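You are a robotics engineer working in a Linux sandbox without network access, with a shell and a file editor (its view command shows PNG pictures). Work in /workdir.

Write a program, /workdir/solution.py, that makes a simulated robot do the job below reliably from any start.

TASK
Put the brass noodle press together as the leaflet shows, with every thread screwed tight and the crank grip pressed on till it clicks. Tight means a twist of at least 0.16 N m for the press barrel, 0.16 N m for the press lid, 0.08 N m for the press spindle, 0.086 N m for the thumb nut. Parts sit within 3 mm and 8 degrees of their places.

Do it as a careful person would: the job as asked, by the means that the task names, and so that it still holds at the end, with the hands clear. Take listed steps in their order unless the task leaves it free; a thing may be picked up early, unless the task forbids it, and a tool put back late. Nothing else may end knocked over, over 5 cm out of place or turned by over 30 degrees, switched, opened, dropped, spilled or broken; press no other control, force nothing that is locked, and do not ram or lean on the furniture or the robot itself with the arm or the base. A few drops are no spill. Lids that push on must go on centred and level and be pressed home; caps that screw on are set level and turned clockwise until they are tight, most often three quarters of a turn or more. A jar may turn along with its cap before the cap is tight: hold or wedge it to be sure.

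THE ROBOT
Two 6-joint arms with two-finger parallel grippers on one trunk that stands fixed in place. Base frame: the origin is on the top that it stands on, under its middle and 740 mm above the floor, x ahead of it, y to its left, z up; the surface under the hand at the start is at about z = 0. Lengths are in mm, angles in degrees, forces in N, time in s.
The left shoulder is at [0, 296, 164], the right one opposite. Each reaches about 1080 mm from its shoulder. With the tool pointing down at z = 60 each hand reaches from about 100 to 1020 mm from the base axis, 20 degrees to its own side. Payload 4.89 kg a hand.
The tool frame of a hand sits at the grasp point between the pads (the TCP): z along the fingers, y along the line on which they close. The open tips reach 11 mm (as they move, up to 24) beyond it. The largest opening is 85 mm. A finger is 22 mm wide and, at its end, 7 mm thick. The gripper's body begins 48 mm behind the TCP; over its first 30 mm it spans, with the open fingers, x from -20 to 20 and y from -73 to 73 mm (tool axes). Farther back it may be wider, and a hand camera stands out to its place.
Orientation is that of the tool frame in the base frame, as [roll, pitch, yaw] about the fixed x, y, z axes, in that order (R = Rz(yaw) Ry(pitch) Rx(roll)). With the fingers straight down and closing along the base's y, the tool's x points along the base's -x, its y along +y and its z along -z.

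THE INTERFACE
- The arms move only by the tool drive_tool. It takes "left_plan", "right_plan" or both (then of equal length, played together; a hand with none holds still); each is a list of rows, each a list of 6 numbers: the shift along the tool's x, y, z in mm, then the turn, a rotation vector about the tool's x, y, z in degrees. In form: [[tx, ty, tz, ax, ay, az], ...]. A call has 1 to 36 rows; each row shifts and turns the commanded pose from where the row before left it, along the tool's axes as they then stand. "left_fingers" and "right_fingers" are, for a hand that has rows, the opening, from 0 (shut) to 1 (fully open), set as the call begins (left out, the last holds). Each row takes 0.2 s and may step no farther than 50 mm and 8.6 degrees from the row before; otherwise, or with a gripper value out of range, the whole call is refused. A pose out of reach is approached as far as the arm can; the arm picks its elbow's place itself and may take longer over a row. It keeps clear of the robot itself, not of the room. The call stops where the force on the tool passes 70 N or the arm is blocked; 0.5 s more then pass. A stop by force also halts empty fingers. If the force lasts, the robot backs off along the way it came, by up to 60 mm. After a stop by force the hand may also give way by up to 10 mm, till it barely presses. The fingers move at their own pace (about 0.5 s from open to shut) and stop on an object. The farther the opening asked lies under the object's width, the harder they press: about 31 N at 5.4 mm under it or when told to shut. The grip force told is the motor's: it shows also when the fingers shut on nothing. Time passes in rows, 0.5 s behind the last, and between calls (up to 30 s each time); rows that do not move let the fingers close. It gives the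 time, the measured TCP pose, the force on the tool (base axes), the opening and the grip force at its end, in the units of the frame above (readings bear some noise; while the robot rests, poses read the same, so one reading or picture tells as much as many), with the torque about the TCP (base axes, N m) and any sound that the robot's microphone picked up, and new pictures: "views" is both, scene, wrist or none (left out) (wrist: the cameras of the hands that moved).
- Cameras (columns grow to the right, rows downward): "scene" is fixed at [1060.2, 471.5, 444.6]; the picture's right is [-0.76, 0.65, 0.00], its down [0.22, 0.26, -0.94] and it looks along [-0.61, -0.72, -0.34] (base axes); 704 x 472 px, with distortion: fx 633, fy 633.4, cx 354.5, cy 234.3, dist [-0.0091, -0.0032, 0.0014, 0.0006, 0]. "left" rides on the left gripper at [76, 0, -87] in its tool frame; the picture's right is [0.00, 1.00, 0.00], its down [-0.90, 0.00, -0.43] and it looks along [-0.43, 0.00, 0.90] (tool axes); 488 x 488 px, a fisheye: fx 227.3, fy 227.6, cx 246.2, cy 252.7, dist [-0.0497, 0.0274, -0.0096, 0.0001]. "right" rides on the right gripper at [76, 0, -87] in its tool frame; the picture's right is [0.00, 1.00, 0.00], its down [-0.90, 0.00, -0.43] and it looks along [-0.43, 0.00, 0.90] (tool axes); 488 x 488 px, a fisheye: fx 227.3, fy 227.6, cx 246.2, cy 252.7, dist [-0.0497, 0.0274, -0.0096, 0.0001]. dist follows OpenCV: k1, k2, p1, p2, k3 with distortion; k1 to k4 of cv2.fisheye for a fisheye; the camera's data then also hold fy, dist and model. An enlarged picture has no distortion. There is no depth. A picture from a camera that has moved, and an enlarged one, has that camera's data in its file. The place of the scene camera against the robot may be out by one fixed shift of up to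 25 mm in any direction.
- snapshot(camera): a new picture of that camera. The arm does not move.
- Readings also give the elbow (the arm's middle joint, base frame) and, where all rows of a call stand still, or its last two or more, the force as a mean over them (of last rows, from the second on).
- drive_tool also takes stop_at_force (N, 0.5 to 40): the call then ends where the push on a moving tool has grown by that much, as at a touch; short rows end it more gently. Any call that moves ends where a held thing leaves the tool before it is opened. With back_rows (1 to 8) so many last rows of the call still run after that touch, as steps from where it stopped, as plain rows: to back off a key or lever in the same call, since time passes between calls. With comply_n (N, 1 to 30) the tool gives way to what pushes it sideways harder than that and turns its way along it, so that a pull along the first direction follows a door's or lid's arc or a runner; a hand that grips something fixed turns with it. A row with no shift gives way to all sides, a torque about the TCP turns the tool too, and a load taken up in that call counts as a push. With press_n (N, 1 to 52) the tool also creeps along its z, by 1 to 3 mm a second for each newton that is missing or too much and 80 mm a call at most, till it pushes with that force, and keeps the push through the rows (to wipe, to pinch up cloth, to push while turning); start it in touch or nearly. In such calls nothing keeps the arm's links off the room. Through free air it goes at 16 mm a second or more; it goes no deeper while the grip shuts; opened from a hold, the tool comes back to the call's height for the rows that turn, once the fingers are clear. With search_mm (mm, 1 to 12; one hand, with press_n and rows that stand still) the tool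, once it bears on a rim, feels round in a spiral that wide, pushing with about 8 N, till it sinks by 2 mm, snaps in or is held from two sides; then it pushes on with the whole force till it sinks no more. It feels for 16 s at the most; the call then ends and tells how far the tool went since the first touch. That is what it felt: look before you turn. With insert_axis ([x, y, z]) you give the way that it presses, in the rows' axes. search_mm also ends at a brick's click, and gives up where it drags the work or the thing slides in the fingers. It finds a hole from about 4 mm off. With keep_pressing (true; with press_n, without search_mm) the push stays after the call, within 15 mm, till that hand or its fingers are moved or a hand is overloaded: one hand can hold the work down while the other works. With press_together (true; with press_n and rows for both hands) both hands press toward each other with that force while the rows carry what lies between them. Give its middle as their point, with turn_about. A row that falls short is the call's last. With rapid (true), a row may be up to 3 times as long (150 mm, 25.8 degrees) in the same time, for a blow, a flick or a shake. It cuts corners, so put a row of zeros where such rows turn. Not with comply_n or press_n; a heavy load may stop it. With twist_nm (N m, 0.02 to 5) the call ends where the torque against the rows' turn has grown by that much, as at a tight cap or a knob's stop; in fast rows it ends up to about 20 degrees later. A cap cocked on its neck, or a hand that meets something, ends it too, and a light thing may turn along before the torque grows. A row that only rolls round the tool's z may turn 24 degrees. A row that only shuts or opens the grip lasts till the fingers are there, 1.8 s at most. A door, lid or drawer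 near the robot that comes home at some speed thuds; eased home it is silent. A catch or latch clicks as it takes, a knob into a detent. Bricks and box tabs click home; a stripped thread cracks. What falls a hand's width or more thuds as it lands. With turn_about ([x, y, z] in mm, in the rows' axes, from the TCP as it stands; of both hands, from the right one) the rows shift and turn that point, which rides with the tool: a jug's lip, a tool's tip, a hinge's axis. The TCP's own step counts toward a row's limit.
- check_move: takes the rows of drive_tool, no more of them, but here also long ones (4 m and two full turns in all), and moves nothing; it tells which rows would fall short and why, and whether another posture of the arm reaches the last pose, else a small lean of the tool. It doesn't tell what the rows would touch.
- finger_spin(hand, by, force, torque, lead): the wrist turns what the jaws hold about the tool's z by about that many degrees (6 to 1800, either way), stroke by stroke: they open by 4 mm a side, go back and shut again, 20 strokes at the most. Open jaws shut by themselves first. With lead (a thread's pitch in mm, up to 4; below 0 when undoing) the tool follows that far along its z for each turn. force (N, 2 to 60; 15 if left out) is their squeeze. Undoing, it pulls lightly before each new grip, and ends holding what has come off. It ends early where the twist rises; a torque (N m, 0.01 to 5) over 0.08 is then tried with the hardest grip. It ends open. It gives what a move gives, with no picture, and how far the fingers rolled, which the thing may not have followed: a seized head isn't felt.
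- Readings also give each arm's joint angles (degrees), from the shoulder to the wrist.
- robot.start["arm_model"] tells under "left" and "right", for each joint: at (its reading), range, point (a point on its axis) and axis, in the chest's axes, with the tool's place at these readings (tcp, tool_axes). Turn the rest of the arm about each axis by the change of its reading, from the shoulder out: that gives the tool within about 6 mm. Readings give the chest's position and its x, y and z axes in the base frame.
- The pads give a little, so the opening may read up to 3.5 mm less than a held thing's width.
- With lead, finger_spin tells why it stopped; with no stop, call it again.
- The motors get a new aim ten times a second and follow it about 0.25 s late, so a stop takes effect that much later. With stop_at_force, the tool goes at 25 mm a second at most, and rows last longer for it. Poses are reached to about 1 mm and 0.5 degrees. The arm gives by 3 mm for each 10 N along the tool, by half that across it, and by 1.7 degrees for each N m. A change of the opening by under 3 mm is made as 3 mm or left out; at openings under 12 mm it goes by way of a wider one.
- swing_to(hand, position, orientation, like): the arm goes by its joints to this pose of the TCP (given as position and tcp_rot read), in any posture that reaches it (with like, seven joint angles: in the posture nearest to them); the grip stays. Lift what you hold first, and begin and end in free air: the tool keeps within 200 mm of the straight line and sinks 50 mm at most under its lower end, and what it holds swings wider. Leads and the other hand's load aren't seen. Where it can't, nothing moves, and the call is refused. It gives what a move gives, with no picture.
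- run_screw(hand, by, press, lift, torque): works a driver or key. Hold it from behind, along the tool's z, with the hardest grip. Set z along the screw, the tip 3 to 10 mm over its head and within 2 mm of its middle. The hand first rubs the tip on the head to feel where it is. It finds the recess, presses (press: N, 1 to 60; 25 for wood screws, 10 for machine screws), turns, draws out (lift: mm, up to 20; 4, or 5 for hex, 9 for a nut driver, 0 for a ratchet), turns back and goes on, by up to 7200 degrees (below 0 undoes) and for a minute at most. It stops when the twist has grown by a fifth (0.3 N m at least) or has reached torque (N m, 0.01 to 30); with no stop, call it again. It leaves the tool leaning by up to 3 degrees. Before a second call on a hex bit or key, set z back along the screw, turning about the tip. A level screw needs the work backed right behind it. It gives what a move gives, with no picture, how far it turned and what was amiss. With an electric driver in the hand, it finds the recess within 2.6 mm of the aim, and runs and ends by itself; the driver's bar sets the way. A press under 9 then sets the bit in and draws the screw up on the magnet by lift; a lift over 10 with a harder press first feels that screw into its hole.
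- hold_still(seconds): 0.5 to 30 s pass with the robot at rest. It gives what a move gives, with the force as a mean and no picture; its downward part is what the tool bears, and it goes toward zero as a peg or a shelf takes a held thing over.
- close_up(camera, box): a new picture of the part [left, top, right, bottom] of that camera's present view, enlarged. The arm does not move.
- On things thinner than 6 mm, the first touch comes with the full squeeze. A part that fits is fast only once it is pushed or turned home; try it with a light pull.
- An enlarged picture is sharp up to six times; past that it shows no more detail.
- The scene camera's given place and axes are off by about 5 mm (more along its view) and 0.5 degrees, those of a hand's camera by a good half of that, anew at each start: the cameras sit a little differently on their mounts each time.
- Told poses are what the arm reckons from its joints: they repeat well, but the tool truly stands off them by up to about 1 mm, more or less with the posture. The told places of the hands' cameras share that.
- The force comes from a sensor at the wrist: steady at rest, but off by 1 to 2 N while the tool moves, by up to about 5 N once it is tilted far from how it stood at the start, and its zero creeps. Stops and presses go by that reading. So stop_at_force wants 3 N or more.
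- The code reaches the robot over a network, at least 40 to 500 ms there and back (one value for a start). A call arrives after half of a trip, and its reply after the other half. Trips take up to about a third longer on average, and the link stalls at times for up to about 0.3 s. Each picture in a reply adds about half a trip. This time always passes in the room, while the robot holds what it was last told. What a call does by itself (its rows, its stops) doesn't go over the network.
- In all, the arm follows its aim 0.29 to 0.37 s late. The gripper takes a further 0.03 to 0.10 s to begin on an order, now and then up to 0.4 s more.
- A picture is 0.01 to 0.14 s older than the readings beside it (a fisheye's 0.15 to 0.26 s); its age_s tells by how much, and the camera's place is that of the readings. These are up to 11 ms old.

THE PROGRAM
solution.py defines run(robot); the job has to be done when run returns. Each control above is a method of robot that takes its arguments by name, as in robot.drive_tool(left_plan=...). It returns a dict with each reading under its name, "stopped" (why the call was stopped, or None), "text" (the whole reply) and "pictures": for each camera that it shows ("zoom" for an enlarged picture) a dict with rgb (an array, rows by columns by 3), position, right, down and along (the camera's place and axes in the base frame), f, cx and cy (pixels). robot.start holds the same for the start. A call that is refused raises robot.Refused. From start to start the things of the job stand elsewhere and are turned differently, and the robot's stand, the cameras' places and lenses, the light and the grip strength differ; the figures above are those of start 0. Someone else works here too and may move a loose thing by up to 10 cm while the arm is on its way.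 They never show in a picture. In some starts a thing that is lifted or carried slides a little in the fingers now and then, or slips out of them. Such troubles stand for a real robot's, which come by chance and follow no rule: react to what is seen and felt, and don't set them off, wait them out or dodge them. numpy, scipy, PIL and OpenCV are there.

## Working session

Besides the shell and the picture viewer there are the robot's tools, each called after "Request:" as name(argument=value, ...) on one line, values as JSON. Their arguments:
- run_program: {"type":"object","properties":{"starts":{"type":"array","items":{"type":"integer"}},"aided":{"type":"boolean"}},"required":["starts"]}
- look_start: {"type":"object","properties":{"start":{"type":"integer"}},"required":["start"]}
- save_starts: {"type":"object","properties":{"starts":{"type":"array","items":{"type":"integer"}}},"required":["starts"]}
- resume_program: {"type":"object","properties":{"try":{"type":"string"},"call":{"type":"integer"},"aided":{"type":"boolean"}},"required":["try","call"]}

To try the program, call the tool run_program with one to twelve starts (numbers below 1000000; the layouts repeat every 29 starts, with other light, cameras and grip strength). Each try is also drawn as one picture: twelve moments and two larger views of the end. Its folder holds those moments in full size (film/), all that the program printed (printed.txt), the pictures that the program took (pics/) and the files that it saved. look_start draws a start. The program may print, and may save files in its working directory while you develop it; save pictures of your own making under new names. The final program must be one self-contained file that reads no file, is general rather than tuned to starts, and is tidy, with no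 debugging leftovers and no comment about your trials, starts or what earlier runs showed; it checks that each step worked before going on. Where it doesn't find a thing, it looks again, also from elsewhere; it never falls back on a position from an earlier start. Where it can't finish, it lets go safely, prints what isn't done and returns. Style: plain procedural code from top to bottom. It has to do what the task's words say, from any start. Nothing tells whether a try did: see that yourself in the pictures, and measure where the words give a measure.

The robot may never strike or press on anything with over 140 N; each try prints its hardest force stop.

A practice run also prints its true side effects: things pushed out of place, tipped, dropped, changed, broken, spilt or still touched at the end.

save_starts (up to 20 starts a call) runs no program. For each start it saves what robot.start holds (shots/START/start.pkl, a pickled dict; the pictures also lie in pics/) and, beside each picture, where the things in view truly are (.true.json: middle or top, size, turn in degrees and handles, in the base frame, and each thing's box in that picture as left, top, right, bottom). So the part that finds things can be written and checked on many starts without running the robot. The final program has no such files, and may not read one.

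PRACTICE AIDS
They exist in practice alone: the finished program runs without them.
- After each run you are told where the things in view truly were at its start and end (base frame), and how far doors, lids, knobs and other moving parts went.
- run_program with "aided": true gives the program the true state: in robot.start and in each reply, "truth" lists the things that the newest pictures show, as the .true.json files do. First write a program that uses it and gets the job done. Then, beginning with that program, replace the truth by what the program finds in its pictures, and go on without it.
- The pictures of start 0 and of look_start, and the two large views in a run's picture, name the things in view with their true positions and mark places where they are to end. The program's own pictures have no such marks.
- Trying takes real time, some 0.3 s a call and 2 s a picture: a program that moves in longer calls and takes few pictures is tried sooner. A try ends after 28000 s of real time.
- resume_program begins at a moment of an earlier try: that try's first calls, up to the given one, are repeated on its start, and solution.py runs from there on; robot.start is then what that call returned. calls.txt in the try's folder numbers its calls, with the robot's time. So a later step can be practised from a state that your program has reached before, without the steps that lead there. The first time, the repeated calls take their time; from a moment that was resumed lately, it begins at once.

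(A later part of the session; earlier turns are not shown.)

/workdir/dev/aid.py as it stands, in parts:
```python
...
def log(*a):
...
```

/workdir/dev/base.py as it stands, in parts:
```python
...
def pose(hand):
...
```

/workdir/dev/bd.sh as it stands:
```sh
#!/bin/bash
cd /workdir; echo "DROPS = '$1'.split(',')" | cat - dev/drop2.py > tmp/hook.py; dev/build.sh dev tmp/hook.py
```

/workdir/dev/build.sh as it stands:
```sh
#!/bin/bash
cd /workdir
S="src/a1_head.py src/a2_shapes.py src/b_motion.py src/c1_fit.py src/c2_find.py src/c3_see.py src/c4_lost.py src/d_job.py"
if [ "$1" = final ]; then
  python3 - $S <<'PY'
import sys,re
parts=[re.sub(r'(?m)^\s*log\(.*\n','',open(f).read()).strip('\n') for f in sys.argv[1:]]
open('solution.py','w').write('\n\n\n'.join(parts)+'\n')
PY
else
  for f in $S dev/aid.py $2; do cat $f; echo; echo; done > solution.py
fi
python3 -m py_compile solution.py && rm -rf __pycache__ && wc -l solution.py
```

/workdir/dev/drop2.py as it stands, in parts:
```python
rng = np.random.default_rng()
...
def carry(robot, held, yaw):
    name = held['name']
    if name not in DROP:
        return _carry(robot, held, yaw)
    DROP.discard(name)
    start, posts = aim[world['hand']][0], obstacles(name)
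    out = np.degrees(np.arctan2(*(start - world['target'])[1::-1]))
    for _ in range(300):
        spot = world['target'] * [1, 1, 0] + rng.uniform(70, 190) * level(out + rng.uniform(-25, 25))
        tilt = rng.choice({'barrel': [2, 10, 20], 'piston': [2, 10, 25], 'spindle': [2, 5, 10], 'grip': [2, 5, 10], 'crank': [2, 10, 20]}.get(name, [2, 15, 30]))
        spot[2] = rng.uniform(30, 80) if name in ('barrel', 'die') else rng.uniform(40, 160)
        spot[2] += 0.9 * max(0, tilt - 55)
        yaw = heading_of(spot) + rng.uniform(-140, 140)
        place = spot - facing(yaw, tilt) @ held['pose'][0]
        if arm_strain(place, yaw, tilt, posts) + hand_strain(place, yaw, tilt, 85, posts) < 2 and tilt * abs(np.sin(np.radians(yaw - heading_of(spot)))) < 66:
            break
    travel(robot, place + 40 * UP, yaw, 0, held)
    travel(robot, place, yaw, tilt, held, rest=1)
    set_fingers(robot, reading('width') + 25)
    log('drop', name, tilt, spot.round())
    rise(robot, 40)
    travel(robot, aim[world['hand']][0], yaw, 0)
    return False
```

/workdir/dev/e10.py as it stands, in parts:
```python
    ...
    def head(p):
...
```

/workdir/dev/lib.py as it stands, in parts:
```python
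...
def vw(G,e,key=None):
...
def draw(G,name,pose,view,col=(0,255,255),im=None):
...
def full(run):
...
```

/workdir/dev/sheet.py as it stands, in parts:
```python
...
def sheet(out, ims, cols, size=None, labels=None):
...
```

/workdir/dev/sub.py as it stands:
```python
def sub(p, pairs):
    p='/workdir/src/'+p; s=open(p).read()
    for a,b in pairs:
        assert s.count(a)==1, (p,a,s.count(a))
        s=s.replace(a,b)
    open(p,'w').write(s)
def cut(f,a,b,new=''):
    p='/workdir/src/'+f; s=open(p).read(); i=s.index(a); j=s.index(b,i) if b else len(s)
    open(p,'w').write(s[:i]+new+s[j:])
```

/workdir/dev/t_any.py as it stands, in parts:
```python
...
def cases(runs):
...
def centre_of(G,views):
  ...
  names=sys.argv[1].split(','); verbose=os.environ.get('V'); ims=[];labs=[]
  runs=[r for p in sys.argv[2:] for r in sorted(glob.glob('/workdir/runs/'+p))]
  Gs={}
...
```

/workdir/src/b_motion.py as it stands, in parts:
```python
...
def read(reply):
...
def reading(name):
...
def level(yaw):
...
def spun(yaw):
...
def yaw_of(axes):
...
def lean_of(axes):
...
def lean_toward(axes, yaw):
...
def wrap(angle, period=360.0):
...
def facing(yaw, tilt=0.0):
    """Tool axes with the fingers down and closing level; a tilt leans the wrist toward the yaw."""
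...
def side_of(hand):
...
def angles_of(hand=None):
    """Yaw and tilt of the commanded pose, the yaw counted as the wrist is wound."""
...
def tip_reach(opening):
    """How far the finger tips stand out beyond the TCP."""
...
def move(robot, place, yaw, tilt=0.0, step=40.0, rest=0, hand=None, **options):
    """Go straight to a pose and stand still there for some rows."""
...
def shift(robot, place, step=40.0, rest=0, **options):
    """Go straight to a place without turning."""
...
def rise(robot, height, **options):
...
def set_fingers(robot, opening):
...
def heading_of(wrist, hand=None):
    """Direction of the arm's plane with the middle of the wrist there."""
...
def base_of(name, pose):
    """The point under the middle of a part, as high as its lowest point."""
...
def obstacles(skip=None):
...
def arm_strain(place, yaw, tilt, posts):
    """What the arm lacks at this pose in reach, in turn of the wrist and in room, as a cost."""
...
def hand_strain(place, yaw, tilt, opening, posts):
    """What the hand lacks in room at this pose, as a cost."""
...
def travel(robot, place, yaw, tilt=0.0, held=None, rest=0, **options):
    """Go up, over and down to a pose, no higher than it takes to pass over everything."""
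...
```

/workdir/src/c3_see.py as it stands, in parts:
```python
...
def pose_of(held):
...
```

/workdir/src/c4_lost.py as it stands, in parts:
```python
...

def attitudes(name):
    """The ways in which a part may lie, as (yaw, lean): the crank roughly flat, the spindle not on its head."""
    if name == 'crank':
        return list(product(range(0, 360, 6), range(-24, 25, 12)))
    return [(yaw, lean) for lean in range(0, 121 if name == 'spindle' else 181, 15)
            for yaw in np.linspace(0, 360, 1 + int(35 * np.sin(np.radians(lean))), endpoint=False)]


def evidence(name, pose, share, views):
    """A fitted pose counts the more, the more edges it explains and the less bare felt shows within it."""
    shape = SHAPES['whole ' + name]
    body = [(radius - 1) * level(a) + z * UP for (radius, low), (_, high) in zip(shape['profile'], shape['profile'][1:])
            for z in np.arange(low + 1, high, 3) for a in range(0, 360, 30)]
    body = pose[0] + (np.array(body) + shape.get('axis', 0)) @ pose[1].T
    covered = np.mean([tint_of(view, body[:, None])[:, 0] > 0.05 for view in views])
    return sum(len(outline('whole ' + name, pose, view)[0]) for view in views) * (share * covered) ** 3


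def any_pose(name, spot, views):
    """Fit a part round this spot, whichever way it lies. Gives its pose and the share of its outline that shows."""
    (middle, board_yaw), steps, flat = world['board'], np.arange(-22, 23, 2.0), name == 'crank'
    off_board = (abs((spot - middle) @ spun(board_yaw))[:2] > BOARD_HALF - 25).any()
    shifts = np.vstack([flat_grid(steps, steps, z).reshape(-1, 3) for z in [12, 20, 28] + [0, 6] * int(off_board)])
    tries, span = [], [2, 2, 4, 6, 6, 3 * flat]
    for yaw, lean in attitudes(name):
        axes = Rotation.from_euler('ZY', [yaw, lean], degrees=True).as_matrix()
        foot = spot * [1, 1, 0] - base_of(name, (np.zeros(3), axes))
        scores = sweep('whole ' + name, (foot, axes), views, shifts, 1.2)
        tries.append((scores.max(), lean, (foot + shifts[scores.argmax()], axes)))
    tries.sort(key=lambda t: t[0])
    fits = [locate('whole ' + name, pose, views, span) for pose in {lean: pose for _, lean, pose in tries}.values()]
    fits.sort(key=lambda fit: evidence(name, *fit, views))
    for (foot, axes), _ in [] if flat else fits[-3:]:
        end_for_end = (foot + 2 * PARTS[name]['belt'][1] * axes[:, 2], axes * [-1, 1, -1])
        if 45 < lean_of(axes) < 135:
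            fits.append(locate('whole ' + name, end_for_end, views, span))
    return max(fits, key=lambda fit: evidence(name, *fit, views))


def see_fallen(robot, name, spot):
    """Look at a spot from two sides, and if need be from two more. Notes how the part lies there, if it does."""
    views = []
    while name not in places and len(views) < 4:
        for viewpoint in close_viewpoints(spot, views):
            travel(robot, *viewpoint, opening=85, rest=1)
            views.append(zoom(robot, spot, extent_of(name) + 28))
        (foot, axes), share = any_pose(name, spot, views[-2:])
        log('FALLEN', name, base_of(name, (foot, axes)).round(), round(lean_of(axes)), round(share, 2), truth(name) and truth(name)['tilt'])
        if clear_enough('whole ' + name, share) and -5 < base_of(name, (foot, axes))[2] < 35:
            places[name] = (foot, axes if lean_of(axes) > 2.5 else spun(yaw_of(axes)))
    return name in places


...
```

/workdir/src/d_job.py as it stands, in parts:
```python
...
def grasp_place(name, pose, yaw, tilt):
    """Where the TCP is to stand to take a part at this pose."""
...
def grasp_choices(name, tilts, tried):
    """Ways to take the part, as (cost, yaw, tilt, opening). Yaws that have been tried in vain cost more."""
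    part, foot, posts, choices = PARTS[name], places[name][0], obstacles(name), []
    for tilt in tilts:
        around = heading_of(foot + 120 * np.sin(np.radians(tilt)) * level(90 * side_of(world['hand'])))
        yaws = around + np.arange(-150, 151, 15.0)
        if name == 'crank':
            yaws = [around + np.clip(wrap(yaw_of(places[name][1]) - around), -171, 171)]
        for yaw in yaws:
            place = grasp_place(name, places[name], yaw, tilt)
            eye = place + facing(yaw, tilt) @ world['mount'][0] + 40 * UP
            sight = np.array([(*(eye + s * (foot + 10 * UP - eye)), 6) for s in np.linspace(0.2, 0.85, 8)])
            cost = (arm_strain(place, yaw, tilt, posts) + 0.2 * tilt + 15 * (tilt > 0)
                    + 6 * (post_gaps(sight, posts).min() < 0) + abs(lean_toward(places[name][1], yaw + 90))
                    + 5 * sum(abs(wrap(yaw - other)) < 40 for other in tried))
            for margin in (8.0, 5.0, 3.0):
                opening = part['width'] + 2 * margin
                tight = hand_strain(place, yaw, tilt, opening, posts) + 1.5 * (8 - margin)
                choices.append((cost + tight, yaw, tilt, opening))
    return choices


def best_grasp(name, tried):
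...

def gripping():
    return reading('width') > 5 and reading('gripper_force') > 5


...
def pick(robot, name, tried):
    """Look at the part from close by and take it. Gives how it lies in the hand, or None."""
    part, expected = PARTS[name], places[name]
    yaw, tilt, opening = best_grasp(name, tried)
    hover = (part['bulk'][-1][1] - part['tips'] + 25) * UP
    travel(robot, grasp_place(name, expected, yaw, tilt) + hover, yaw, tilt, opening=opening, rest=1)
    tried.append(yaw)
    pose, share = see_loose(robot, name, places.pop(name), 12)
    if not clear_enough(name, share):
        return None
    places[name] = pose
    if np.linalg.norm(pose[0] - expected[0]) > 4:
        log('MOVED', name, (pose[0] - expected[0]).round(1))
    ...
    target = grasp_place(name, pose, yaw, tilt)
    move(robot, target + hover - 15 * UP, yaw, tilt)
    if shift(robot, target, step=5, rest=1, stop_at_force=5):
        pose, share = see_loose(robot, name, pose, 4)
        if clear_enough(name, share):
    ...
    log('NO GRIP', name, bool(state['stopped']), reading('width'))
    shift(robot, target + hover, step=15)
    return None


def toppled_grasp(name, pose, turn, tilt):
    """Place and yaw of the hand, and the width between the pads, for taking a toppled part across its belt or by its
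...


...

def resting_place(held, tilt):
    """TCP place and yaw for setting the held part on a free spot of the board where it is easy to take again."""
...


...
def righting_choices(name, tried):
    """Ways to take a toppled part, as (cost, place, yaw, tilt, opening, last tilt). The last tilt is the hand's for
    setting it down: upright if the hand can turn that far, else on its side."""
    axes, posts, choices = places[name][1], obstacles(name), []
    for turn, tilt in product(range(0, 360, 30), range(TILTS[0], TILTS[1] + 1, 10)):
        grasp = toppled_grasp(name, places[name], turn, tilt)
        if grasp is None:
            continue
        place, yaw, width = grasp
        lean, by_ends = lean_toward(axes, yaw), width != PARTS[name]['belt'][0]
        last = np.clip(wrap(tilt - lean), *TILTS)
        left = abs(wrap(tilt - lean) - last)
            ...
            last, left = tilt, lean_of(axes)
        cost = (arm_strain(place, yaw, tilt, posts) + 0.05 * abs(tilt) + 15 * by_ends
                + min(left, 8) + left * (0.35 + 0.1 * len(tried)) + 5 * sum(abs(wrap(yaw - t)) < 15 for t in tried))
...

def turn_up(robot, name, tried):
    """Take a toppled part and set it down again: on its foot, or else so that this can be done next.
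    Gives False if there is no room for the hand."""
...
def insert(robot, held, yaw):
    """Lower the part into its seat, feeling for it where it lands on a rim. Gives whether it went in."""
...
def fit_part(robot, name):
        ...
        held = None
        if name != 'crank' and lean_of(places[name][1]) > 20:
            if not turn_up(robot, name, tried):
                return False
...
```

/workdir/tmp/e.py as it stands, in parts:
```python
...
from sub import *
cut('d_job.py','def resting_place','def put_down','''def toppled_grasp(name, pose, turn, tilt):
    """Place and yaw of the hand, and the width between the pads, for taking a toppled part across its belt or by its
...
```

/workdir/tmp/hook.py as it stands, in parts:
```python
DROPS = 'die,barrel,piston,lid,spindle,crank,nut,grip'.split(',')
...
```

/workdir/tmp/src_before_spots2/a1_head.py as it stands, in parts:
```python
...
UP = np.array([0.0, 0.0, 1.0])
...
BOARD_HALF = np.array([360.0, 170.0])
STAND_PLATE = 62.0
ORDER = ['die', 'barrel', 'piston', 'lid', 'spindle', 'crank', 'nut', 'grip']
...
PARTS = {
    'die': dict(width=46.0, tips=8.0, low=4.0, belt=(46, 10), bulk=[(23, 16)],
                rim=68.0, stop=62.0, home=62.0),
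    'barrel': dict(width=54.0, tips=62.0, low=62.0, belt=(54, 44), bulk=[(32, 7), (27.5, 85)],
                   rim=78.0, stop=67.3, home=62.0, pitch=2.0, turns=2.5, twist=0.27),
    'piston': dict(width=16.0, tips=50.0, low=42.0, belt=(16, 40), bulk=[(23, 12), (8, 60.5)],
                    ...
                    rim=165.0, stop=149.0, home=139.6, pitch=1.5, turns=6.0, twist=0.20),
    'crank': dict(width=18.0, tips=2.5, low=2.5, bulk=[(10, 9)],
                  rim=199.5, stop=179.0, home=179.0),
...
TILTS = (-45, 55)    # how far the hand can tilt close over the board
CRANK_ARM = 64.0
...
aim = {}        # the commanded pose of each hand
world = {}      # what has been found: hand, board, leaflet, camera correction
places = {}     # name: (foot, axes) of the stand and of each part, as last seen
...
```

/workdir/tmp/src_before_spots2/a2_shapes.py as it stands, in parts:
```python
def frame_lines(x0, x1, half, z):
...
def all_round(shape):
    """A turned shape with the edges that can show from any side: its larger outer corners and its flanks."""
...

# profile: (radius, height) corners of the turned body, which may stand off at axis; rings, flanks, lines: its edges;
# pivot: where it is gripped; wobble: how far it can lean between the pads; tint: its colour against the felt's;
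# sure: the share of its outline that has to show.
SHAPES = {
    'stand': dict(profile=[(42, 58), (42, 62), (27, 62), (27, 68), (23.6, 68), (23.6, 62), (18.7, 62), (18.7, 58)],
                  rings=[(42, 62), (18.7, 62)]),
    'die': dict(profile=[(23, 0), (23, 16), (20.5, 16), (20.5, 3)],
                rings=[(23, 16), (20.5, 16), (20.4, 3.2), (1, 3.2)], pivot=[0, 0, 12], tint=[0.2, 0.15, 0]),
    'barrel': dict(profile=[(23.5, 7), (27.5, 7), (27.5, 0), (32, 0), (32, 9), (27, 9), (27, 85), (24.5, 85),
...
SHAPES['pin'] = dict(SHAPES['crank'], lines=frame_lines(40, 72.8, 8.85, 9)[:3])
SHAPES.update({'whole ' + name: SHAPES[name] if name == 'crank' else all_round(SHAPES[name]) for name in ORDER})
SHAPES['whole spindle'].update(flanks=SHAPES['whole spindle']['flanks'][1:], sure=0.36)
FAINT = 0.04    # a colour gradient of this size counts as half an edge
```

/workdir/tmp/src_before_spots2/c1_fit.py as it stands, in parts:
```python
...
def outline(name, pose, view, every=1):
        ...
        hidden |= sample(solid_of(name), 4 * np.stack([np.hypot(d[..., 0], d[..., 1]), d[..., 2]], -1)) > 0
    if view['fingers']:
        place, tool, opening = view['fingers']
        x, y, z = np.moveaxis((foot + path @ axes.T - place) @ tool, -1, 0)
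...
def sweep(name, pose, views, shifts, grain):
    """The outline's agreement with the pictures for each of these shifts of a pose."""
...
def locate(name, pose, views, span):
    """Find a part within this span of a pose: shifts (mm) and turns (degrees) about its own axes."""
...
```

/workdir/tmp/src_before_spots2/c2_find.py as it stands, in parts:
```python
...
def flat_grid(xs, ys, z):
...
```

```bash
cd /workdir && python3 - <<'EOF'
import sys; sys.path.insert(0,'dev')
from sub import *
sub('a1_head.py',[("""'crank': dict(width=18.0, tips=2.5, low=2.5, bulk=[(10, 9)],""","""'crank': dict(width=18.0, tips=2.5, low=2.5, belt=(18, 5), bulk=[(10, 9)],""")])
cut('d_job.py','def gripping','def gripping','''def cramped(name, yaw, tilt, opening):
    """Whether the hand is likely to touch something else as it takes the part so."""
    return hand_strain(grasp_place(name, places[name], yaw, tilt), yaw, tilt, opening, obstacles(name)) > 25


''')
sub('d_job.py',[
("""    travel(robot, grasp_place(name, expected, yaw, tilt) + hover, yaw, tilt, opening=opening, rest=1)
    tried.append(yaw)
""","""    care = dict(stop_at_force=12) if cramped(name, yaw, tilt, opening) else {}
    travel(robot, grasp_place(name, expected, yaw, tilt) + hover, yaw, tilt, opening=opening, rest=1, **care)
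    tried.append(yaw)
"""),
("""    move(robot, target + hover - 15 * UP, yaw, tilt)
    if shift(robot, target, step=5, rest=1, stop_at_force=5):
""","""    if move(robot, target + hover - 15 * UP, yaw, tilt, **care) and shift(robot, target, 5, rest=1, stop_at_force=5):
"""),
("    shift(robot, target + hover, step=15)\n","    rise(robot, hover[2], step=15)\n"),
])
cut('d_job.py','def toppled_grasp','def resting_place','''def odd_holds(name, pose):
    """Holds for a part that lies awkwardly, as (yaw, width, point): anywhere across the crank's arm, and a turned
    part across its belt or by its ends. The first is the one for standing it up."""
    (foot, axes), (width, height), length = pose, PARTS[name]['belt'], PARTS[name]['bulk'][-1][1]
    if name == 'crank':
        return [(yaw_of(axes) + turn, width, foot + axes @ [x, 0, height]) for turn in (0, 180) for x in (30, 10, 50, 64)]
    holds = []
    for yaw in np.degrees(np.arctan2(axes[1, 2], axes[0, 2])) + np.arange(0, 360, 30):
        skew = abs(axes[:, 2] @ level(yaw + 90))
        if skew < 0.2:
            holds.append((yaw, width, foot + height * axes[:, 2]))
        elif skew > 0.9 and length < 75:
            holds.append((yaw, length, foot + length / 2 * axes[:, 2]))
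    return holds


def odd_grasp(name, pose, hold, tilt):
    """Place and yaw of the hand for such a hold, its finger tips clear of the ground."""
    yaw, width, point = hold
    tool = facing(yaw, tilt)
    tip = point + (3 + 0.05 * width) * tool[:, 2]
    tip[2] = max(tip[2], base_of(name, pose)[2] + 2 + 11 * abs(tool[2, 0]))
    place = tip - tip_reach(width) * tool[:, 2]
    heading = heading_of(place - 242 * tool[:, 2])
    return place, heading + wrap(yaw - heading)


def strain_to_retake(name, pose, posts):
    """How hard it would be to take a part from this pose: from above, or so that it can be stood up."""
    if lean_of(pose[1]) > 20 and name != 'crank':
        tilt, width = TILTS[1], PARTS[name]['belt'][0]
        place, yaw = odd_grasp(name, pose, odd_holds(name, pose)[0], tilt)
    else:
        heading, tilt, width = heading_of(pose[0]), 0, PARTS[name]['width']
        yaw = heading + (wrap(yaw_of(pose[1]) - heading) if name == 'crank' else 90 * side_of(world['hand']))
        place = grasp_place(name, pose, yaw, 0)
    return arm_strain(place, yaw, tilt, posts) + hand_strain(place, yaw, tilt, width + 16, posts)


''')
sub('d_job.py',[
("""    for turn, tilt in product(range(0, 360, 30), range(TILTS[0], TILTS[1] + 1, 10)):
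        grasp = toppled_grasp(name, places[name], turn, tilt)
        if grasp is None:
            continue
        place, yaw, width = grasp
""","""    for hold, tilt in product(odd_holds(name, places[name]), range(TILTS[0], TILTS[1] + 1, 10)):
        (place, yaw), width = odd_grasp(name, places[name], hold, tilt), hold[1]
"""),
('''    """Ways to take a toppled part, as (cost, place, yaw, tilt, opening, last tilt). The last tilt is the hand's for
    setting it down: upright if the hand can turn that far, else on its side."""''',
'''    """Ways to take a part that lies awkwardly, as (cost, place, yaw, tilt, opening, last tilt). The last tilt is the
    hand's for setting it down: upright if the hand can turn that far, else on its side."""'''),
("+ 0.05 * abs(tilt) + 15 * by_ends","+ abs(tilt) * (0.3 if name == 'crank' else 0.05) + 15 * by_ends"),
('''    """Take a toppled part and set it down again:''','''    """Take a part that lies awkwardly and set it down again:'''),
("""        if name != 'crank' and lean_of(places[name][1]) > 20:
            if not""","""        if awkward(name, tried):
            if not"""),
("def turn_up(",'''def awkward(name, tried):
    """Whether the part has to be set down anew before it can be taken the usual way."""
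    foot, axes = places[name]
    if name == 'crank':
        return foot[2] < STAND_PLATE and (len(tried) % 3 == 2 or cramped(name, *best_grasp(name, tried)))
    return lean_of(axes) > 20


def turn_up('''),
])
s=open('dev/drop2.py').read()
s=s.replace("    out = np.degrees","""    if name == 'crank':
        f = rng.uniform(0.25, 0.95)
        target = np.r_[world['target'][:2], PARTS[name]['rim'] + 12] - facing(yaw, held['tilt']) @ held['pose'][0]
        place = np.r_[(start + f * (target - start))[:2], start[2] + rng.uniform(0.6, 1) * (target[2] - start[2]) if f < 0.5 else target[2]]
        travel(robot, place, angles_of()[0] + f * (yaw - angles_of()[0]), held['tilt'], held)
        set_fingers(robot, reading('width') + 12)
        log('drop', name, place.round())
        return False
    out = np.degrees""")
open('dev/drop2.py','w').write(s)
EOF
dev/bd.sh crank && python3 dev/names.py; grep -n "" runs/025_start3/calls.txt | awk '$0 ~ /8[345][0-9]\./' | head -12; head -3 runs/025_start10/calls.txt; grep -E "^(7[5-9]|8[01])[0-9]" runs/025_start10/log.txt | cut -c1-120 | head -12
```

```text
1729 solution.py
437:437 830.1 s drive_tool
438:438 830.3 s snapshot
439:439 834.5 s drive_tool
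440:440 834.6 s close_up
441:441 838.0 s drive_tool
442:442 838.2 s close_up
443:443 859.0 s drive_tool
444:444 859.2 s close_up
1 1.8 s drive_tool
2 4.9 s drive_tool
3 7.1 s drive_tool
750 on press spindle [0.46 1.05 0.16] lean 0.4 0.67
750 target [ 514.56 -209.57  199.76] 87.83922116045551
755 loose crank [585.  -50.3  20.7] 0.83 err [-0.   0.   0.7] tilt 0
759 loose crank [585.  -49.7  19.7] 0.94 err [ 0.   0.6 -0.3] tilt 0
759 centre crank yaw 90 tilt 0 opening 34.0 [-0.23 -0.01 -0.  ]
761 taken crank 0.94 lean 0.1 in tool [ 1.003e+01 -1.000e-02  2.708e+01]
767    . {'right_fingers': 0.5058823529411764} heard: thud
767 drop crank 10 [ 557. -134.  114.]
769 LOST crank [ 557. -130.  152.] False
784 spots [(np.float64(0.23), array([ 561., -107.,   18.]))]
791 FALLEN crank [ 560. -107.   11.] 8 0.75 8
814 loose crank [ 557.5 -137.2   20.7] 0.85 err [ 0.3 -1.   8.7] tilt 8
```

```bash
cd /workdir && cat > dev/drop2.py <<'EOF'
rng = np.random.default_rng()
DROP = {d.split('*')[0]: int((d + '*1').split('*')[1]) for d in DROPS}
_carry, _fit_part, _log = carry, fit_part, log


class Dropped(Exception):
    pass


def log(*a):
    _log(*(((str(a[0]).lower(),) + a[1:]) if a[0] in ('FALLEN', 'TURN', 'LOST', 'NO GRIP', 'MOVED', 'SLID') else a))


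def carry(robot, held, yaw):
    name = held['name']
    if not DROP.get(name):
        return _carry(robot, held, yaw)
    DROP[name] -= 1
    start = aim[world['hand']][0]
    target = np.r_[world['target'][:2], PARTS[name]['rim'] + 12] - facing(yaw, held['tilt']) @ held['pose'][0]
    away = max(np.linalg.norm((start - target)[:2]), 1)
    f = 1 - rng.uniform(15, max(20, min(away, 170))) / away
    place = np.r_[(start + f * (target - start))[:2], start[2] + (rng.uniform(0.4, 1) if (1 - f) * away > 110 else 1) * (target[2] - start[2])]
    travel(robot, place, angles_of()[0] + max(f, 0) * (yaw - angles_of()[0]), held['tilt'], held)
    log('drop', name, pose_of(held)[0].round())
    set_fingers(robot, reading('width') + 8)
    raise Dropped


def fit_part(robot, name):
    while True:
        try:
            return _fit_part(robot, name)
        except Dropped:
            places.pop(name, None)
EOF
cat > dev/rs.sh <<'EOF'
#!/bin/bash
# summary of recoveries
for r in /workdir/runs/$1; do echo "== $(basename $r)"; grep -iE "^[0-9]+ (drop|fallen|TURN|NO GRIP|LOST|SURVEY missing \['|NOT|COCKED|CRASH|MOVED)|passed its limit" $r/log.txt | sed -e 's/  */ /g; s/\. / /g; s/\.\]/]/g; s/\[ /[/g' | cut -d' ' -f2- | cut -c1-70 | awk '/^drop/{printf "\n%s", $0; next} {sub(/ (die|barrel|piston|lid|spindle|crank|nut|grip) /," "); printf " | %s", $0}' | cut -c1-${2:-260}; echo; done
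EOF
chmod +x dev/rs.sh; dev/bd.sh 'crank*5,nut*2,grip*2'
```

```text
1728 solution.py
```

Request:
run_program(starts=[3,10,13,16], aided=true)

```text
start 3: the program ran to its end; ended at 939 s after 449 calls; force stops 0; side effects: none; picture: runs/026_start3/film.png
truly, at the start (base frame, mm): noodle die middle [402.0, -228.0, 20.0], turned -162.0 degrees; press piston middle [724.0, -361.0, 42.0], turned -167.0 degrees; press crank middle [635.0, 31.0, 36.0], turned 90.0 degrees; press barrel middle [643.0, -295.0, 55.0], turned -77.0 degrees; press lid middle [478.0, -418.0, 26.0], turned -134.0 degrees; press spindle middle [436.0, 125.0, 42.0], turned -166.0 degrees; thumb nut middle [598.0, 112.0, 20.0], turned 3.0 degrees; crank grip middle [581.0, 1.0, 32.0], turned 90.0 degrees; tambi press leaflet middle [215.0, -136.0, 133.0], turned 83.0 degrees; press stand middle [565.0, -160.0, 40.0], turned 90.0 degrees; tambi press work board middle [555.0, -160.0, 20.0], turned 90.0 degrees; maize cup middle [280.0, -680.0, 168.0], turned -90.0 degrees
truly, at the end (base frame, mm): noodle die middle [564.0, -160.0, 70.0], turned -158.0 degrees; press piston middle [565.0, -161.0, 108.0], turned -151.0 degrees; press crank middle [582.0, -84.0, 34.0], turned 175.0 degrees; press barrel middle [565.0, -161.0, 105.0], turned -84.0 degrees; press lid middle [565.0, -161.0, 151.0], turned 39.0 degrees; press spindle middle [565.0, -161.0, 170.0], turned -90.0 degrees; thumb nut middle [598.0, 112.0, 20.0], turned 3.0 degrees; crank grip middle [581.0, 1.0, 32.0], turned 90.0 degrees; press stand middle [565.0, -161.0, 40.0], turned 90.0 degrees; tambi press work board middle [555.0, -160.0, 20.0], turned 90.0 degrees; tambi press leaflet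 middle [229.0, -138.0, 133.0], turned 86.0 degrees
Not fitted: crank, nut, grip

start 10: the program ran to its end; ended at 576 s after 296 calls; force stops 0; side effects: none; picture: runs/026_start10/film.png
truly, at the start (base frame, mm): noodle die middle [433.0, -559.0, 20.0], turned 159.0 degrees; press piston middle [484.0, -356.0, 42.0], turned -137.0 degrees; press crank middle [585.0, -19.0, 36.0], turned 90.0 degrees; press barrel middle [665.0, -365.0, 55.0], turned -51.0 degrees; press lid middle [374.0, -327.0, 26.0], turned -109.0 degrees; press spindle middle [509.0, 105.0, 42.0], turned -87.0 degrees; thumb nut middle [531.0, -34.0, 20.0], turned -171.0 degrees; crank grip middle [485.0, 51.0, 32.0], turned 5.0 degrees; tambi press leaflet middle [210.0, -163.0, 133.0], turned 93.0 degrees; press stand middle [515.0, -210.0, 40.0], turned 90.0 degrees; tambi press work board middle [505.0, -210.0, 20.0], turned 90.0 degrees
truly, at the end (base frame, mm): noodle die middle [515.0, -209.0, 70.0], turned -179.0 degrees; press piston middle [515.0, -209.0, 108.0], turned -119.0 degrees; press crank middle [532.0, -102.0, 21.0], turned 85.0 degrees; press barrel middle [515.0, -209.0, 105.0], turned -61.0 degrees; press lid middle [515.0, -209.0, 151.0], turned 67.0 degrees; press spindle middle [515.0, -209.0, 170.0], turned -1.0 degrees; thumb nut middle [531.0, -34.0, 20.0], turned -171.0 degrees; crank grip middle [485.0, 51.0, 32.0], turned 5.0 degrees; press stand middle [515.0, -209.0, 40.0], turned 90.0 degrees; tambi press work board middle [505.0, -210.0, 20.0], turned 90.0 degrees; tambi press leaflet middle [216.0, -165.0, 133.0], turned 95.0 degrees
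567 SURVEY missing ['crank']
Not fitted: crank, nut, grip

start 13: the program ran to its end; ended at 1124 s after 589 calls; force stops 0; side effects: press crank was dropped, not set down; press nut was dropped, not set down; picture: runs/026_start13/film.png
truly, at the start (base frame, mm): noodle die middle [679.0, -235.0, 20.0], turned 16.0 degrees; press piston middle [565.0, -408.0, 42.0], turned 79.0 degrees; press crank middle [635.0, 31.0, 36.0], turned 90.0 degrees; press barrel middle [556.0, -489.0, 55.0], turned -110.0 degrees; press lid middle [416.0, -166.0, 26.0], turned 19.0 degrees; press spindle middle [456.0, 1.0, 42.0], turned 126.0 degrees; thumb nut middle [586.0, 30.0, 20.0], turned 11.0 degrees; crank grip middle [558.0, 103.0, 32.0], turned -36.0 degrees; press stand middle [565.0, -160.0, 40.0], turned 90.0 degrees; tambi press work board middle [555.0, -160.0, 20.0], turned 90.0 degrees; tambi press leaflet middle [222.0, -131.0, 133.0], turned 84.0 degrees; maize cup middle [280.0, -680.0, 168.0], turned -90.0 degrees
truly, at the end (base frame, mm): noodle die middle [565.0, -159.0, 70.0], turned 31.0 degrees; press piston middle [565.0, -159.0, 108.0], turned 99.0 degrees; press crank middle [565.0, -128.0, 194.0], turned 89.0 degrees; press barrel middle [565.0, -159.0, 105.0], turned -109.0 degrees; press lid middle [565.0, -159.0, 151.0], turned 170.0 degrees; press spindle middle [565.0, -159.0, 170.0], turned -90.0 degrees; thumb nut middle [565.0, -159.0, 196.0], turned 164.0 degrees; crank grip middle [566.0, -96.0, 208.0], turned 5.0 degrees; press stand middle [565.0, -159.0, 40.0], turned 90.0 degrees; tambi press work board middle [555.0, -160.0, 20.0], turned 90.0 degrees; tambi press leaflet middle [222.0, -131.0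, 133.0], turned 84.0 degrees
The press is assembled.

start 16: the program ran to its end; ended at 688 s after 348 calls; force stops 0; side effects: none; picture: runs/026_start16/film.png
truly, at the start (base frame, mm): noodle die middle [600.0, -276.0, 20.0], turned -2.0 degrees; press piston middle [688.0, -391.0, 42.0], turned -64.0 degrees; press crank middle [635.0, 31.0, 36.0], turned 90.0 degrees; press barrel middle [693.0, -99.0, 55.0], turned 124.0 degrees; press lid middle [685.0, -201.0, 26.0], turned 100.0 degrees; press spindle middle [532.0, -46.0, 42.0], turned 167.0 degrees; thumb nut middle [564.0, 41.0, 20.0], turned -85.0 degrees; crank grip middle [504.0, 111.0, 32.0], turned 16.0 degrees; press stand middle [565.0, -160.0, 40.0], turned 90.0 degrees; tambi press work board middle [555.0, -160.0, 20.0], turned 90.0 degrees; tambi press leaflet middle [218.0, -136.0, 133.0], turned 87.0 degrees; maize cup middle [280.0, -680.0, 168.0], turned -90.0 degrees
truly, at the end (base frame, mm): noodle die middle [565.0, -160.0, 70.0], turned 86.0 degrees; press piston middle [565.0, -160.0, 108.0], turned -43.0 degrees; press crank middle [510.0, -61.0, 30.0], turned -27.0 degrees; press barrel middle [565.0, -160.0, 105.0], turned 99.0 degrees; press lid middle [565.0, -160.0, 151.0], turned -86.0 degrees; press spindle middle [565.0, -160.0, 170.0], turned -90.0 degrees; thumb nut middle [564.0, 41.0, 20.0], turned -85.0 degrees; crank grip middle [504.0, 111.0, 32.0], turned 16.0 degrees; press stand middle [565.0, -160.0, 40.0], turned 90.0 degrees; tambi press work board middle [555.0, -160.0, 20.0], turned 90.0 degrees
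679 SURVEY missing ['crank']
Not fitted: crank, nut, grip
```

```bash
cd /workdir && dev/rs.sh '026_*'
```

```text
== 026_start10

drop crank [548 -133 212] | fallen [545 -108 9] 3 0.28 90 | fallen [539 -107 18] 6 0.24 90 | SURVEY missing ['crank']

== 026_start13

drop crank [628 -17 198] | fallen [620 21 19] 0 0.8 0
drop crank [609 -56 156] | fallen [604 -29 10] 0 0.71 0
drop crank [599 -86 211] | fallen [602 -57 11] 8 0.81 8 | turn 2 [605 -22 38] 86 5 -3 34.0
drop crank [476 -17 102] | fallen [451 30 10] 0 0.85 0
drop crank [496 -79 212] | fallen [499 -70 10] 1 0.81 0 | turn 94 [480 -68 37] -6 5 5 24.0
drop nut [581 -28 197] | fallen [580 -28 12] 2 0.62 0
drop nut [578 -56 212] | fallen [578 -55 11] 0 0.54 0
drop grip [563 -17 222] | fallen [563 -17 12] 0 0.81 0
drop grip [562 -20 221] | fallen [563 -20 12] 0 0.8 0

== 026_start16

drop crank [617 -45 103] | fallen [618 -17 11] 7 0.9 7
drop crank [605 -77 212] | fallen [606 -58 11] 8 0.83 8 | turn 2 [607 -23 38] 89 5 -3 34.0
drop crank [493 -59 209] | fallen [508 -64 11] 11 0.32 35 | fallen [508 -66 10] 10 0.44 35 | SURVEY missing ['crank']

== 026_start3

drop crank [587 -117 212] | fallen [584 -84 11] 9 0.76 9 | turn 82 [603 -85 46] -5 -5 4 34.0 | no crank [0.5 0.8 67.4] 33.9 | fallen [584 -84 11] 9 0.75 9 | turn 80 [603 -85 47] 175 5 -4 34.0 | no crank [0.6 1.9 63.8] 33.6 | fallen [584 -84 11] 9 0.71 9 | turn
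```

```bash
cd /workdir && cp -r src tmp/src_before_pin && python3 - <<'EOF'
import sys; sys.path.insert(0,'dev')
from sub import *
sub('a2_shapes.py',[
("""SHAPES.update({'whole ' + name: SHAPES[name] if name == 'crank' else all_round(SHAPES[name]) for name in ORDER})
""","""SHAPES.update({'whole ' + name: all_round(SHAPES[name]) for name in ORDER if name != 'crank'})
SHAPES['whole crank'] = dict(SHAPES['crank'], block=[(-10.8, -8.7, 0.2), (73, 8.7, 8.8)], sure=0.55,
                             lines=SHAPES['crank']['lines'] + frame_lines(-11, 73.2, 8.85, 0)
                             + [((x, y, 0), (x, y, 9)) for x in (-11, 73.2) for y in (-8.85, 8.85)])
"""),
("""# profile: (radius, height) corners of the turned body, which may stand off at axis; rings, flanks, lines: its edges;
# pivot: where it is gripped; wobble: how far it can lean between the pads; tint: its colour against the felt's;
# sure: the share of its outline that has to show.""",
"""# profile: (radius, height) corners of the turned body, which may stand off at axis; block: corners of a square body;
# rings, flanks, lines: its edges; pivot: where it is gripped; wobble: how far it can lean between the pads;
# tint: its colour against the felt's; sure: the share of its outline that has to show.""")])
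sub('c1_fit.py',[("""    if view['fingers']:
""","""    if 'block' in shape:
        hidden |= ((path > shape['block'][0]) & (path < shape['block'][1])).all(axis=2)
    if view['fingers']:
""")])
cut('c4_lost.py','def attitudes','def evidence','''def attitudes(name):
    """The ways in which a part may lie, as (yaw, pitch, roll); the spindle doesn't stand on its head."""
    if name == 'crank':
        slants = [*product((-24, -12, 0, 12, 24), (0, -35, 35)), *product((-12, 0, 12), (-90, 90)), (16, 180)]
        return [(yaw, *slant) for slant in slants for yaw in range(0, 360, 8)]
    return [(yaw, lean, 0) for lean in range(0, 121 if name == 'spindle' else 181, 15)
            for yaw in np.linspace(0, 360, 1 + int(35 * np.sin(np.radians(lean))), endpoint=False)]


''')
cut('c4_lost.py','def any_pose','def see_fallen','''def any_pose(name, spot, views):
    """Fit a part round this spot, whichever way it lies. Gives its pose and the share of its outline that shows."""
    (middle, board_yaw), steps, turned = world['board'], np.arange(-22, 23, 2.0), name != 'crank'
    off_board = (abs((spot - middle) @ spun(board_yaw))[:2] > BOARD_HALF - 25).any()
    shifts = np.vstack([flat_grid(steps, steps, z).reshape(-1, 3) for z in [12, 20, 28] + [0, 6] * int(off_board)])
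    tries, span = [], [2, 2, 4, 6, 6, 0] if turned else [2, 2, 3, 9, 6, 3]
    for angles in attitudes(name):
        axes = Rotation.from_euler('ZYX', angles, degrees=True).as_matrix()
        foot = spot * [1, 1, 0] - base_of(name, (np.zeros(3), axes))
        scores = sweep('whole ' + name, (foot, axes), views, shifts, 1.2)
        tries.append((scores.max(), angles[1:], (foot + shifts[scores.argmax()], axes)))
    best = {}
    for _, slant, pose in sorted(tries, key=lambda t: -t[0]):
        best.setdefault(slant, pose)
    fits = [locate('whole ' + name, pose, views, span) for pose in list(best.values())[:13 if turned else 6]]
    fits.sort(key=lambda fit: evidence(name, *fit, views))
    for (foot, axes), _ in fits[-3:]:
        end_for_end = (foot + 2 * PARTS[name]['belt'][1] * axes[:, 2], axes * [-1, 1, -1])
        if turned and 45 < lean_of(axes) < 135:
            fits.append(locate('whole ' + name, end_for_end, views, span))
    return max(fits, key=lambda fit: evidence(name, *fit, views))


''')
cut('d_job.py','def odd_holds','def odd_grasp','''def odd_holds(name, pose):
    """Holds for a part that lies awkwardly, as (yaw, width, point): across its belt (the crank's is its pin), by its
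    ends, or across the crank's arm. The first is the one for standing it up."""
    (foot, axes), (width, height), length = pose, PARTS[name]['belt'], PARTS[name]['bulk'][-1][1]
    belt, holds = foot + axes @ [CRANK_ARM * (name == 'crank'), 0, height], []
    for yaw in np.degrees(np.arctan2(axes[1, 2], axes[0, 2])) + np.arange(0, 360, 30):
        skew = abs(axes[:, 2] @ level(yaw + 90))
        if skew < 0.2 and (name != 'crank' or lean_of(axes) < 120):
            holds.append((yaw, width, belt))
        elif skew > 0.9 and name not in ('barrel', 'crank'):
            holds.append((yaw, length, foot + length / 2 * axes[:, 2]))
    if name == 'crank':
        width = PARTS[name]['width'] if abs(axes[2, 1]) < 0.7 else length
        holds += [(yaw_of(axes) + turn, width, foot + axes @ [x, 0, 4.5]) for turn in (0, 180) for x in (30, 10, 50)]
    return holds


''')
sub('a1_head.py',[("belt=(18, 5)","belt=(7, 21)")])
sub('d_job.py',[
("reading('width') > 5 and","reading('width') > 2.5 and"),
("        lean, by_ends = lean_toward(axes, yaw), width != PARTS[name]['belt'][0]\n","        lean, by_ends = lean_toward(axes, yaw), abs(axes[:, 2] @ level(yaw + 90)) > 0.7\n"),
("+ abs(tilt) * (0.3 if name == 'crank' else 0.05) + 15 * by_ends","+ 0.1 * abs(tilt) + 15 * by_ends + 3 * (width < 8)"),
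("""    if name == 'crank':
        return foot[2] < STAND_PLATE and (len(tried) % 3 == 2 or cramped(name, *best_grasp(name, tried)))
    return lean_of(axes) > 20
""","""    if name == 'crank' and foot[2] < STAND_PLATE:
        return lean_of(axes) > 14 or len(tried) % 3 == 2 or cramped(name, *best_grasp(name, tried))
    return lean_of(axes) > 20
"""),
])
EOF
sed -i 's/runs=\[r for p in sys.argv\[2:\]/runs=[r for p in sys.argv[2:]/; s/<22$/<26/' dev/t_any.py
(V=1 timeout 570 python3 dev/t_any.py crank 026_start10 026_start16 025_start3 > tmp/a1.txt 2>&1 &) ; V=1 timeout 570 python3 dev/t_any.py crank 026_start13 025_start10 025_start5 > tmp/a2.txt 2>&1; sleep 5; cat tmp/a1.txt tmp/a2.txt | cut -c1-170
```

```text
BAD 026_start10 247 crank 90 55s e52.0 s0.52 L101 | e52.0 s0.52 L101 | e16.0 s0.46 L79 | e16.0 s0.46 L79 | e9.5 s0.38 L101 | e9.5 s0.38 L101 | e7.6 s0.28 L97 | e7.6 s0.28
BAD 026_start10 251 crank 90 52s e53.1 s0.52 L90 | e53.1 s0.52 L90 | e22.1 s0.43 L90 | e22.1 s0.43 L90 | e9.0 s0.30 L92 | e9.0 s0.30 L92 | e6.0 s0.27 L24 | e6.0 s0.27 L24
ok  026_start16 244 crank 7 57s e189.7 s0.82 L7 | e189.7 s0.82 L7 | e39.6 s0.50 L18 | e39.6 s0.50 L18 | e30.3 s0.49 L160 | e30.3 s0.49 L160 | e18.7 s0.53 L12 | e18.7 s0.5
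ok  026_start16 267 crank 8 62s e84.6 s0.68 L8 | e84.6 s0.68 L8 | e66.8 s0.62 L7 | e66.8 s0.62 L7 | e19.2 s0.42 L158 | e19.2 s0.42 L158 | e17.8 s0.39 L8 | e17.8 s0.39 L8 
ok  026_start16 298 crank 35 62s e8.4 s0.55 L33 | e8.4 s0.55 L33 | e8.4 s0.32 L158 | e8.4 s0.32 L158 | e3.8 s0.34 L3 | e3.8 s0.34 L3 | e3.4 s0.33 L7 | e3.4 s0.33 L7 | e2.
ok  026_start16 302 crank 35 61s e141.0 s0.72 L36 | e141.0 s0.72 L36 | e18.8 s0.36 L11 | e18.8 s0.36 L11 | e14.8 s0.56 L35 | e14.8 s0.56 L35 | e13.5 s0.38 L25 | e13.5 s0.
ok  026_start13 266 crank 0 56s e162.0 s0.76 L0 | e162.0 s0.76 L0 | e50.0 s0.52 L4 | e50.0 s0.52 L4 | e14.9 s0.36 L3 | e14.9 s0.36 L3 | e8.2 s0.31 L27 | e8.2 s0.31 L27 | 
ok  026_start13 289 crank 0 55s e50.7 s0.60 L0 | e50.7 s0.60 L0 | e9.4 s0.33 L156 | e9.4 s0.33 L156 | e8.1 s0.35 L34 | e8.1 s0.35 L34 | e3.8 s0.38 L39 | e3.8 s0.38 L39 | 
ok  026_start13 312 crank 8 51s e91.3 s0.68 L8 | e91.3 s0.68 L8 | e88.9 s0.68 L8 | e88.9 s0.68 L8 | e17.8 s0.41 L158 | e17.8 s0.41 L158 | e10.2 s0.32 L20 | e10.2 s0.32 L2
ok  026_start13 344 crank 0 55s e100.1 s0.72 L0 | e100.1 s0.72 L0 | e8.3 s0.39 L7 | e8.3 s0.39 L7 | e6.1 s0.28 L28 | e6.1 s0.28 L28 | e5.8 s0.34 L24 | e5.8 s0.34 L24 | e5
ok  026_start13 367 crank 0 56s e153.0 s0.73 L1 | e153.0 s0.73 L1 | e47.2 s0.49 L5 | e47.2 s0.49 L5 | e30.4 s0.44 L41 | e30.4 s0.44 L41 | e14.5 s0.37 L152 | e14.5 s0.37 L
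ok  025_start10 389 crank 8 53s e94.1 s0.67 L7 | e94.1 s0.67 L7 | e93.5 s0.68 L8 | e93.5 s0.68 L8 | e27.2 s0.40 L10 | e27.2 s0.40 L10 | e5.1 s0.26 L47 | e5.1 s0.26 L47 | 
ok  /025_start5 451 crank 0 59s e182.3 s0.79 L1 | e182.3 s0.79 L1 | e81.3 s0.62 L6 | e81.3 s0.62 L6 | e26.6 s0.42 L18 | e26.6 s0.42 L18 | e13.6 s0.37 L159 | e13.6 s0.37 L
```

View /workdir/tmp/s_crank.png

```text
The path /workdir/tmp/s_crank.png does not exist. Please provide a valid path.
```

```bash
cd /workdir && sleep 20; pgrep -f t_any; ls -la tmp/s_*.png | tail -5; tail -3 tmp/a1.txt | cut -c1-150; cat > dev/t_one.py <<'EOF'
import sys; sys.path.insert(0,'/workdir/dev')
from t_any import *
run='/workdir/runs/'+sys.argv[1]; G=full(run); ims=[]
for _,n,E in cases([run]):
    if str(E[0]['i']) not in sys.argv[2].split(','): continue
    views=[vw(G,e) for e in E]; spot=centre_of(G,views); t=tr(E[0],n)
    pose,share=G['any_pose'](n,spot,views)
    print(n,spot.round(),t['centre'],t['yaw'],t['tilt'],'fit',pose[0].round(1),G['Rotation'].from_matrix(pose[1]).as_euler('ZYX',degrees=True).round(),round(share,2))
    ims+=[draw(G,'whole '+n,pose,v) for v in views]
sheet('/workdir/tmp/s.png',ims,4,440)
EOF
python3 dev/t_one.py 026_start10 247,251
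```

```text
-rw-r--r-- 1 agent agent 1702836 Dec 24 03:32 tmp/s_barrel.png
-rw-r--r-- 1 agent agent  321037 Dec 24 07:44 tmp/s_crank.png
-rw-r--r-- 1 agent agent  956570 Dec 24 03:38 tmp/s_lid.png
-rw-r--r-- 1 agent agent  134290 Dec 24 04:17 tmp/s_nut.png
-rw-r--r-- 1 agent agent  619549 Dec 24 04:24 tmp/s_spindle.png
ok  026_start16 302 crank 35 61s e141.0 s0.72 L36 | e141.0 s0.72 L36 | e18.8 s0.36 L11 | e18.8 s0.36 L11 | e14.8 s0.56 L35 | e14.8 s0.56 L35 | e13.5 s
ok  /025_start3 440 crank 12 60s e95.2 s0.69 L12 | e95.2 s0.69 L12 | e91.1 s0.67 L11 | e91.1 s0.67 L11 | e46.9 s0.49 L11 | e46.9 s0.49 L11 | e7.5 s0.2
ok  /025_start3 501 crank 12 58s e132.7 s0.79 L12 | e132.7 s0.79 L12 | e126.8 s0.78 L12 | e126.8 s0.78 L12 | e50.7 s0.56 L11 | e50.7 s0.56 L11 | e22.6
crank [544. -88.  58.] [532.0, -102.0, 21.0] 85.0 90 fit [539.8 -75.7  22.5] [ -95.    2. -101.] 0.52
crank [544. -88.  55.] [532.0, -102.0, 21.0] 85.0 90 fit [541.4 -71.2  20.1] [-95.  -0. -90.] 0.52
```

View /workdir/tmp/s.png

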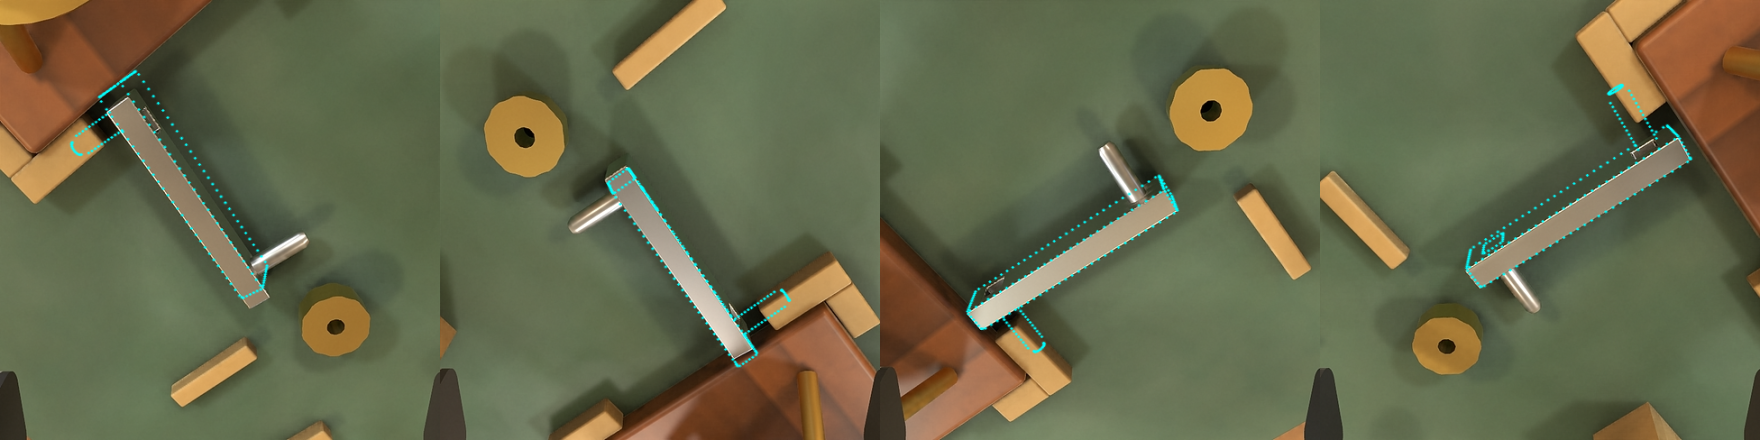

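```bash
cd /workdir && python3 - <<'EOF'
import sys; sys.path.insert(0,'dev')
from sub import *
sub('c4_lost.py',[("""    for (foot, axes), _ in fits[-3:]:
        end_for_end = (foot + 2 * PARTS[name]['belt'][1] * axes[:, 2], axes * [-1, 1, -1])
        if turned and 45 < lean_of(axes) < 135:
            fits.append(locate('whole ' + name, end_for_end, views, span))
""","""    waist = [0, 0, PARTS[name]['belt'][1]] if turned else [31.1, 0, 4.5]
    for ((foot, axes), _), flip in product(fits[-3:], [(-1, 1, -1), (-1, -1, 1), (1, -1, -1)][:1 if turned else 3]):
        if 45 < lean_of(axes) < 135 or not turned:
            fits.append(locate('whole ' + name, (foot + (axes - axes * flip) @ waist, axes * flip), views, span))
""")])
sub('a2_shapes.py',[(", sure=0.55,\n",", sure=0.5,\n")])
EOF
python3 dev/t_one.py 026_start10 247,251; dev/bd.sh 'crank*6'
```

```text
crank [544. -88.  58.] [532.0, -102.0, 21.0] 85.0 90 fit [539.8 -75.7  22.5] [ -95.    2. -101.] 0.52
crank [544. -88.  55.] [532.0, -102.0, 21.0] 85.0 90 fit [ 545.  -133.9   20.2] [ 85.   0. -90.] 0.63
1737 solution.py
```

```bash
cd /workdir && cat > tmp/t1.py <<'EOF'
import sys; sys.path.insert(0,'/workdir/dev')
from t_any import *
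run='/workdir/runs/026_start10'; G=full(run)
R=G['Rotation']
for _,n,E in cases([run]):
    views=[vw(G,e) for e in E]
    for foot,ang in (([545,-133.9,20.2],[85,0,-90]),([539.8,-75.7,22.5],[-95,2,-101])):
        p,s=G['settle']('whole crank',(np.array(foot,float),R.from_euler('ZYX',ang,degrees=True).as_matrix()),views,[2,2,2,3,3,2])
        print(E[0]['i'],p[0].round(1),R.from_matrix(p[1]).as_euler('ZYX',degrees=True).round(),round(s,2),round(G['evidence'](n,p,s,views),1))
EOF
python3 tmp/t1.py
```

```text
247 [ 545.3 -134.    20.6] [ 85.  -0. -90.] 0.6 76.2
247 [539.8 -75.6  22.5] [ -95.    1. -101.] 0.5 48.3
251 [ 545.  -133.9   20.2] [ 85.   0. -90.] 0.63 91.1
251 [539.7 -75.3  21.7] [-95.   1. -99.] 0.25 5.5
```

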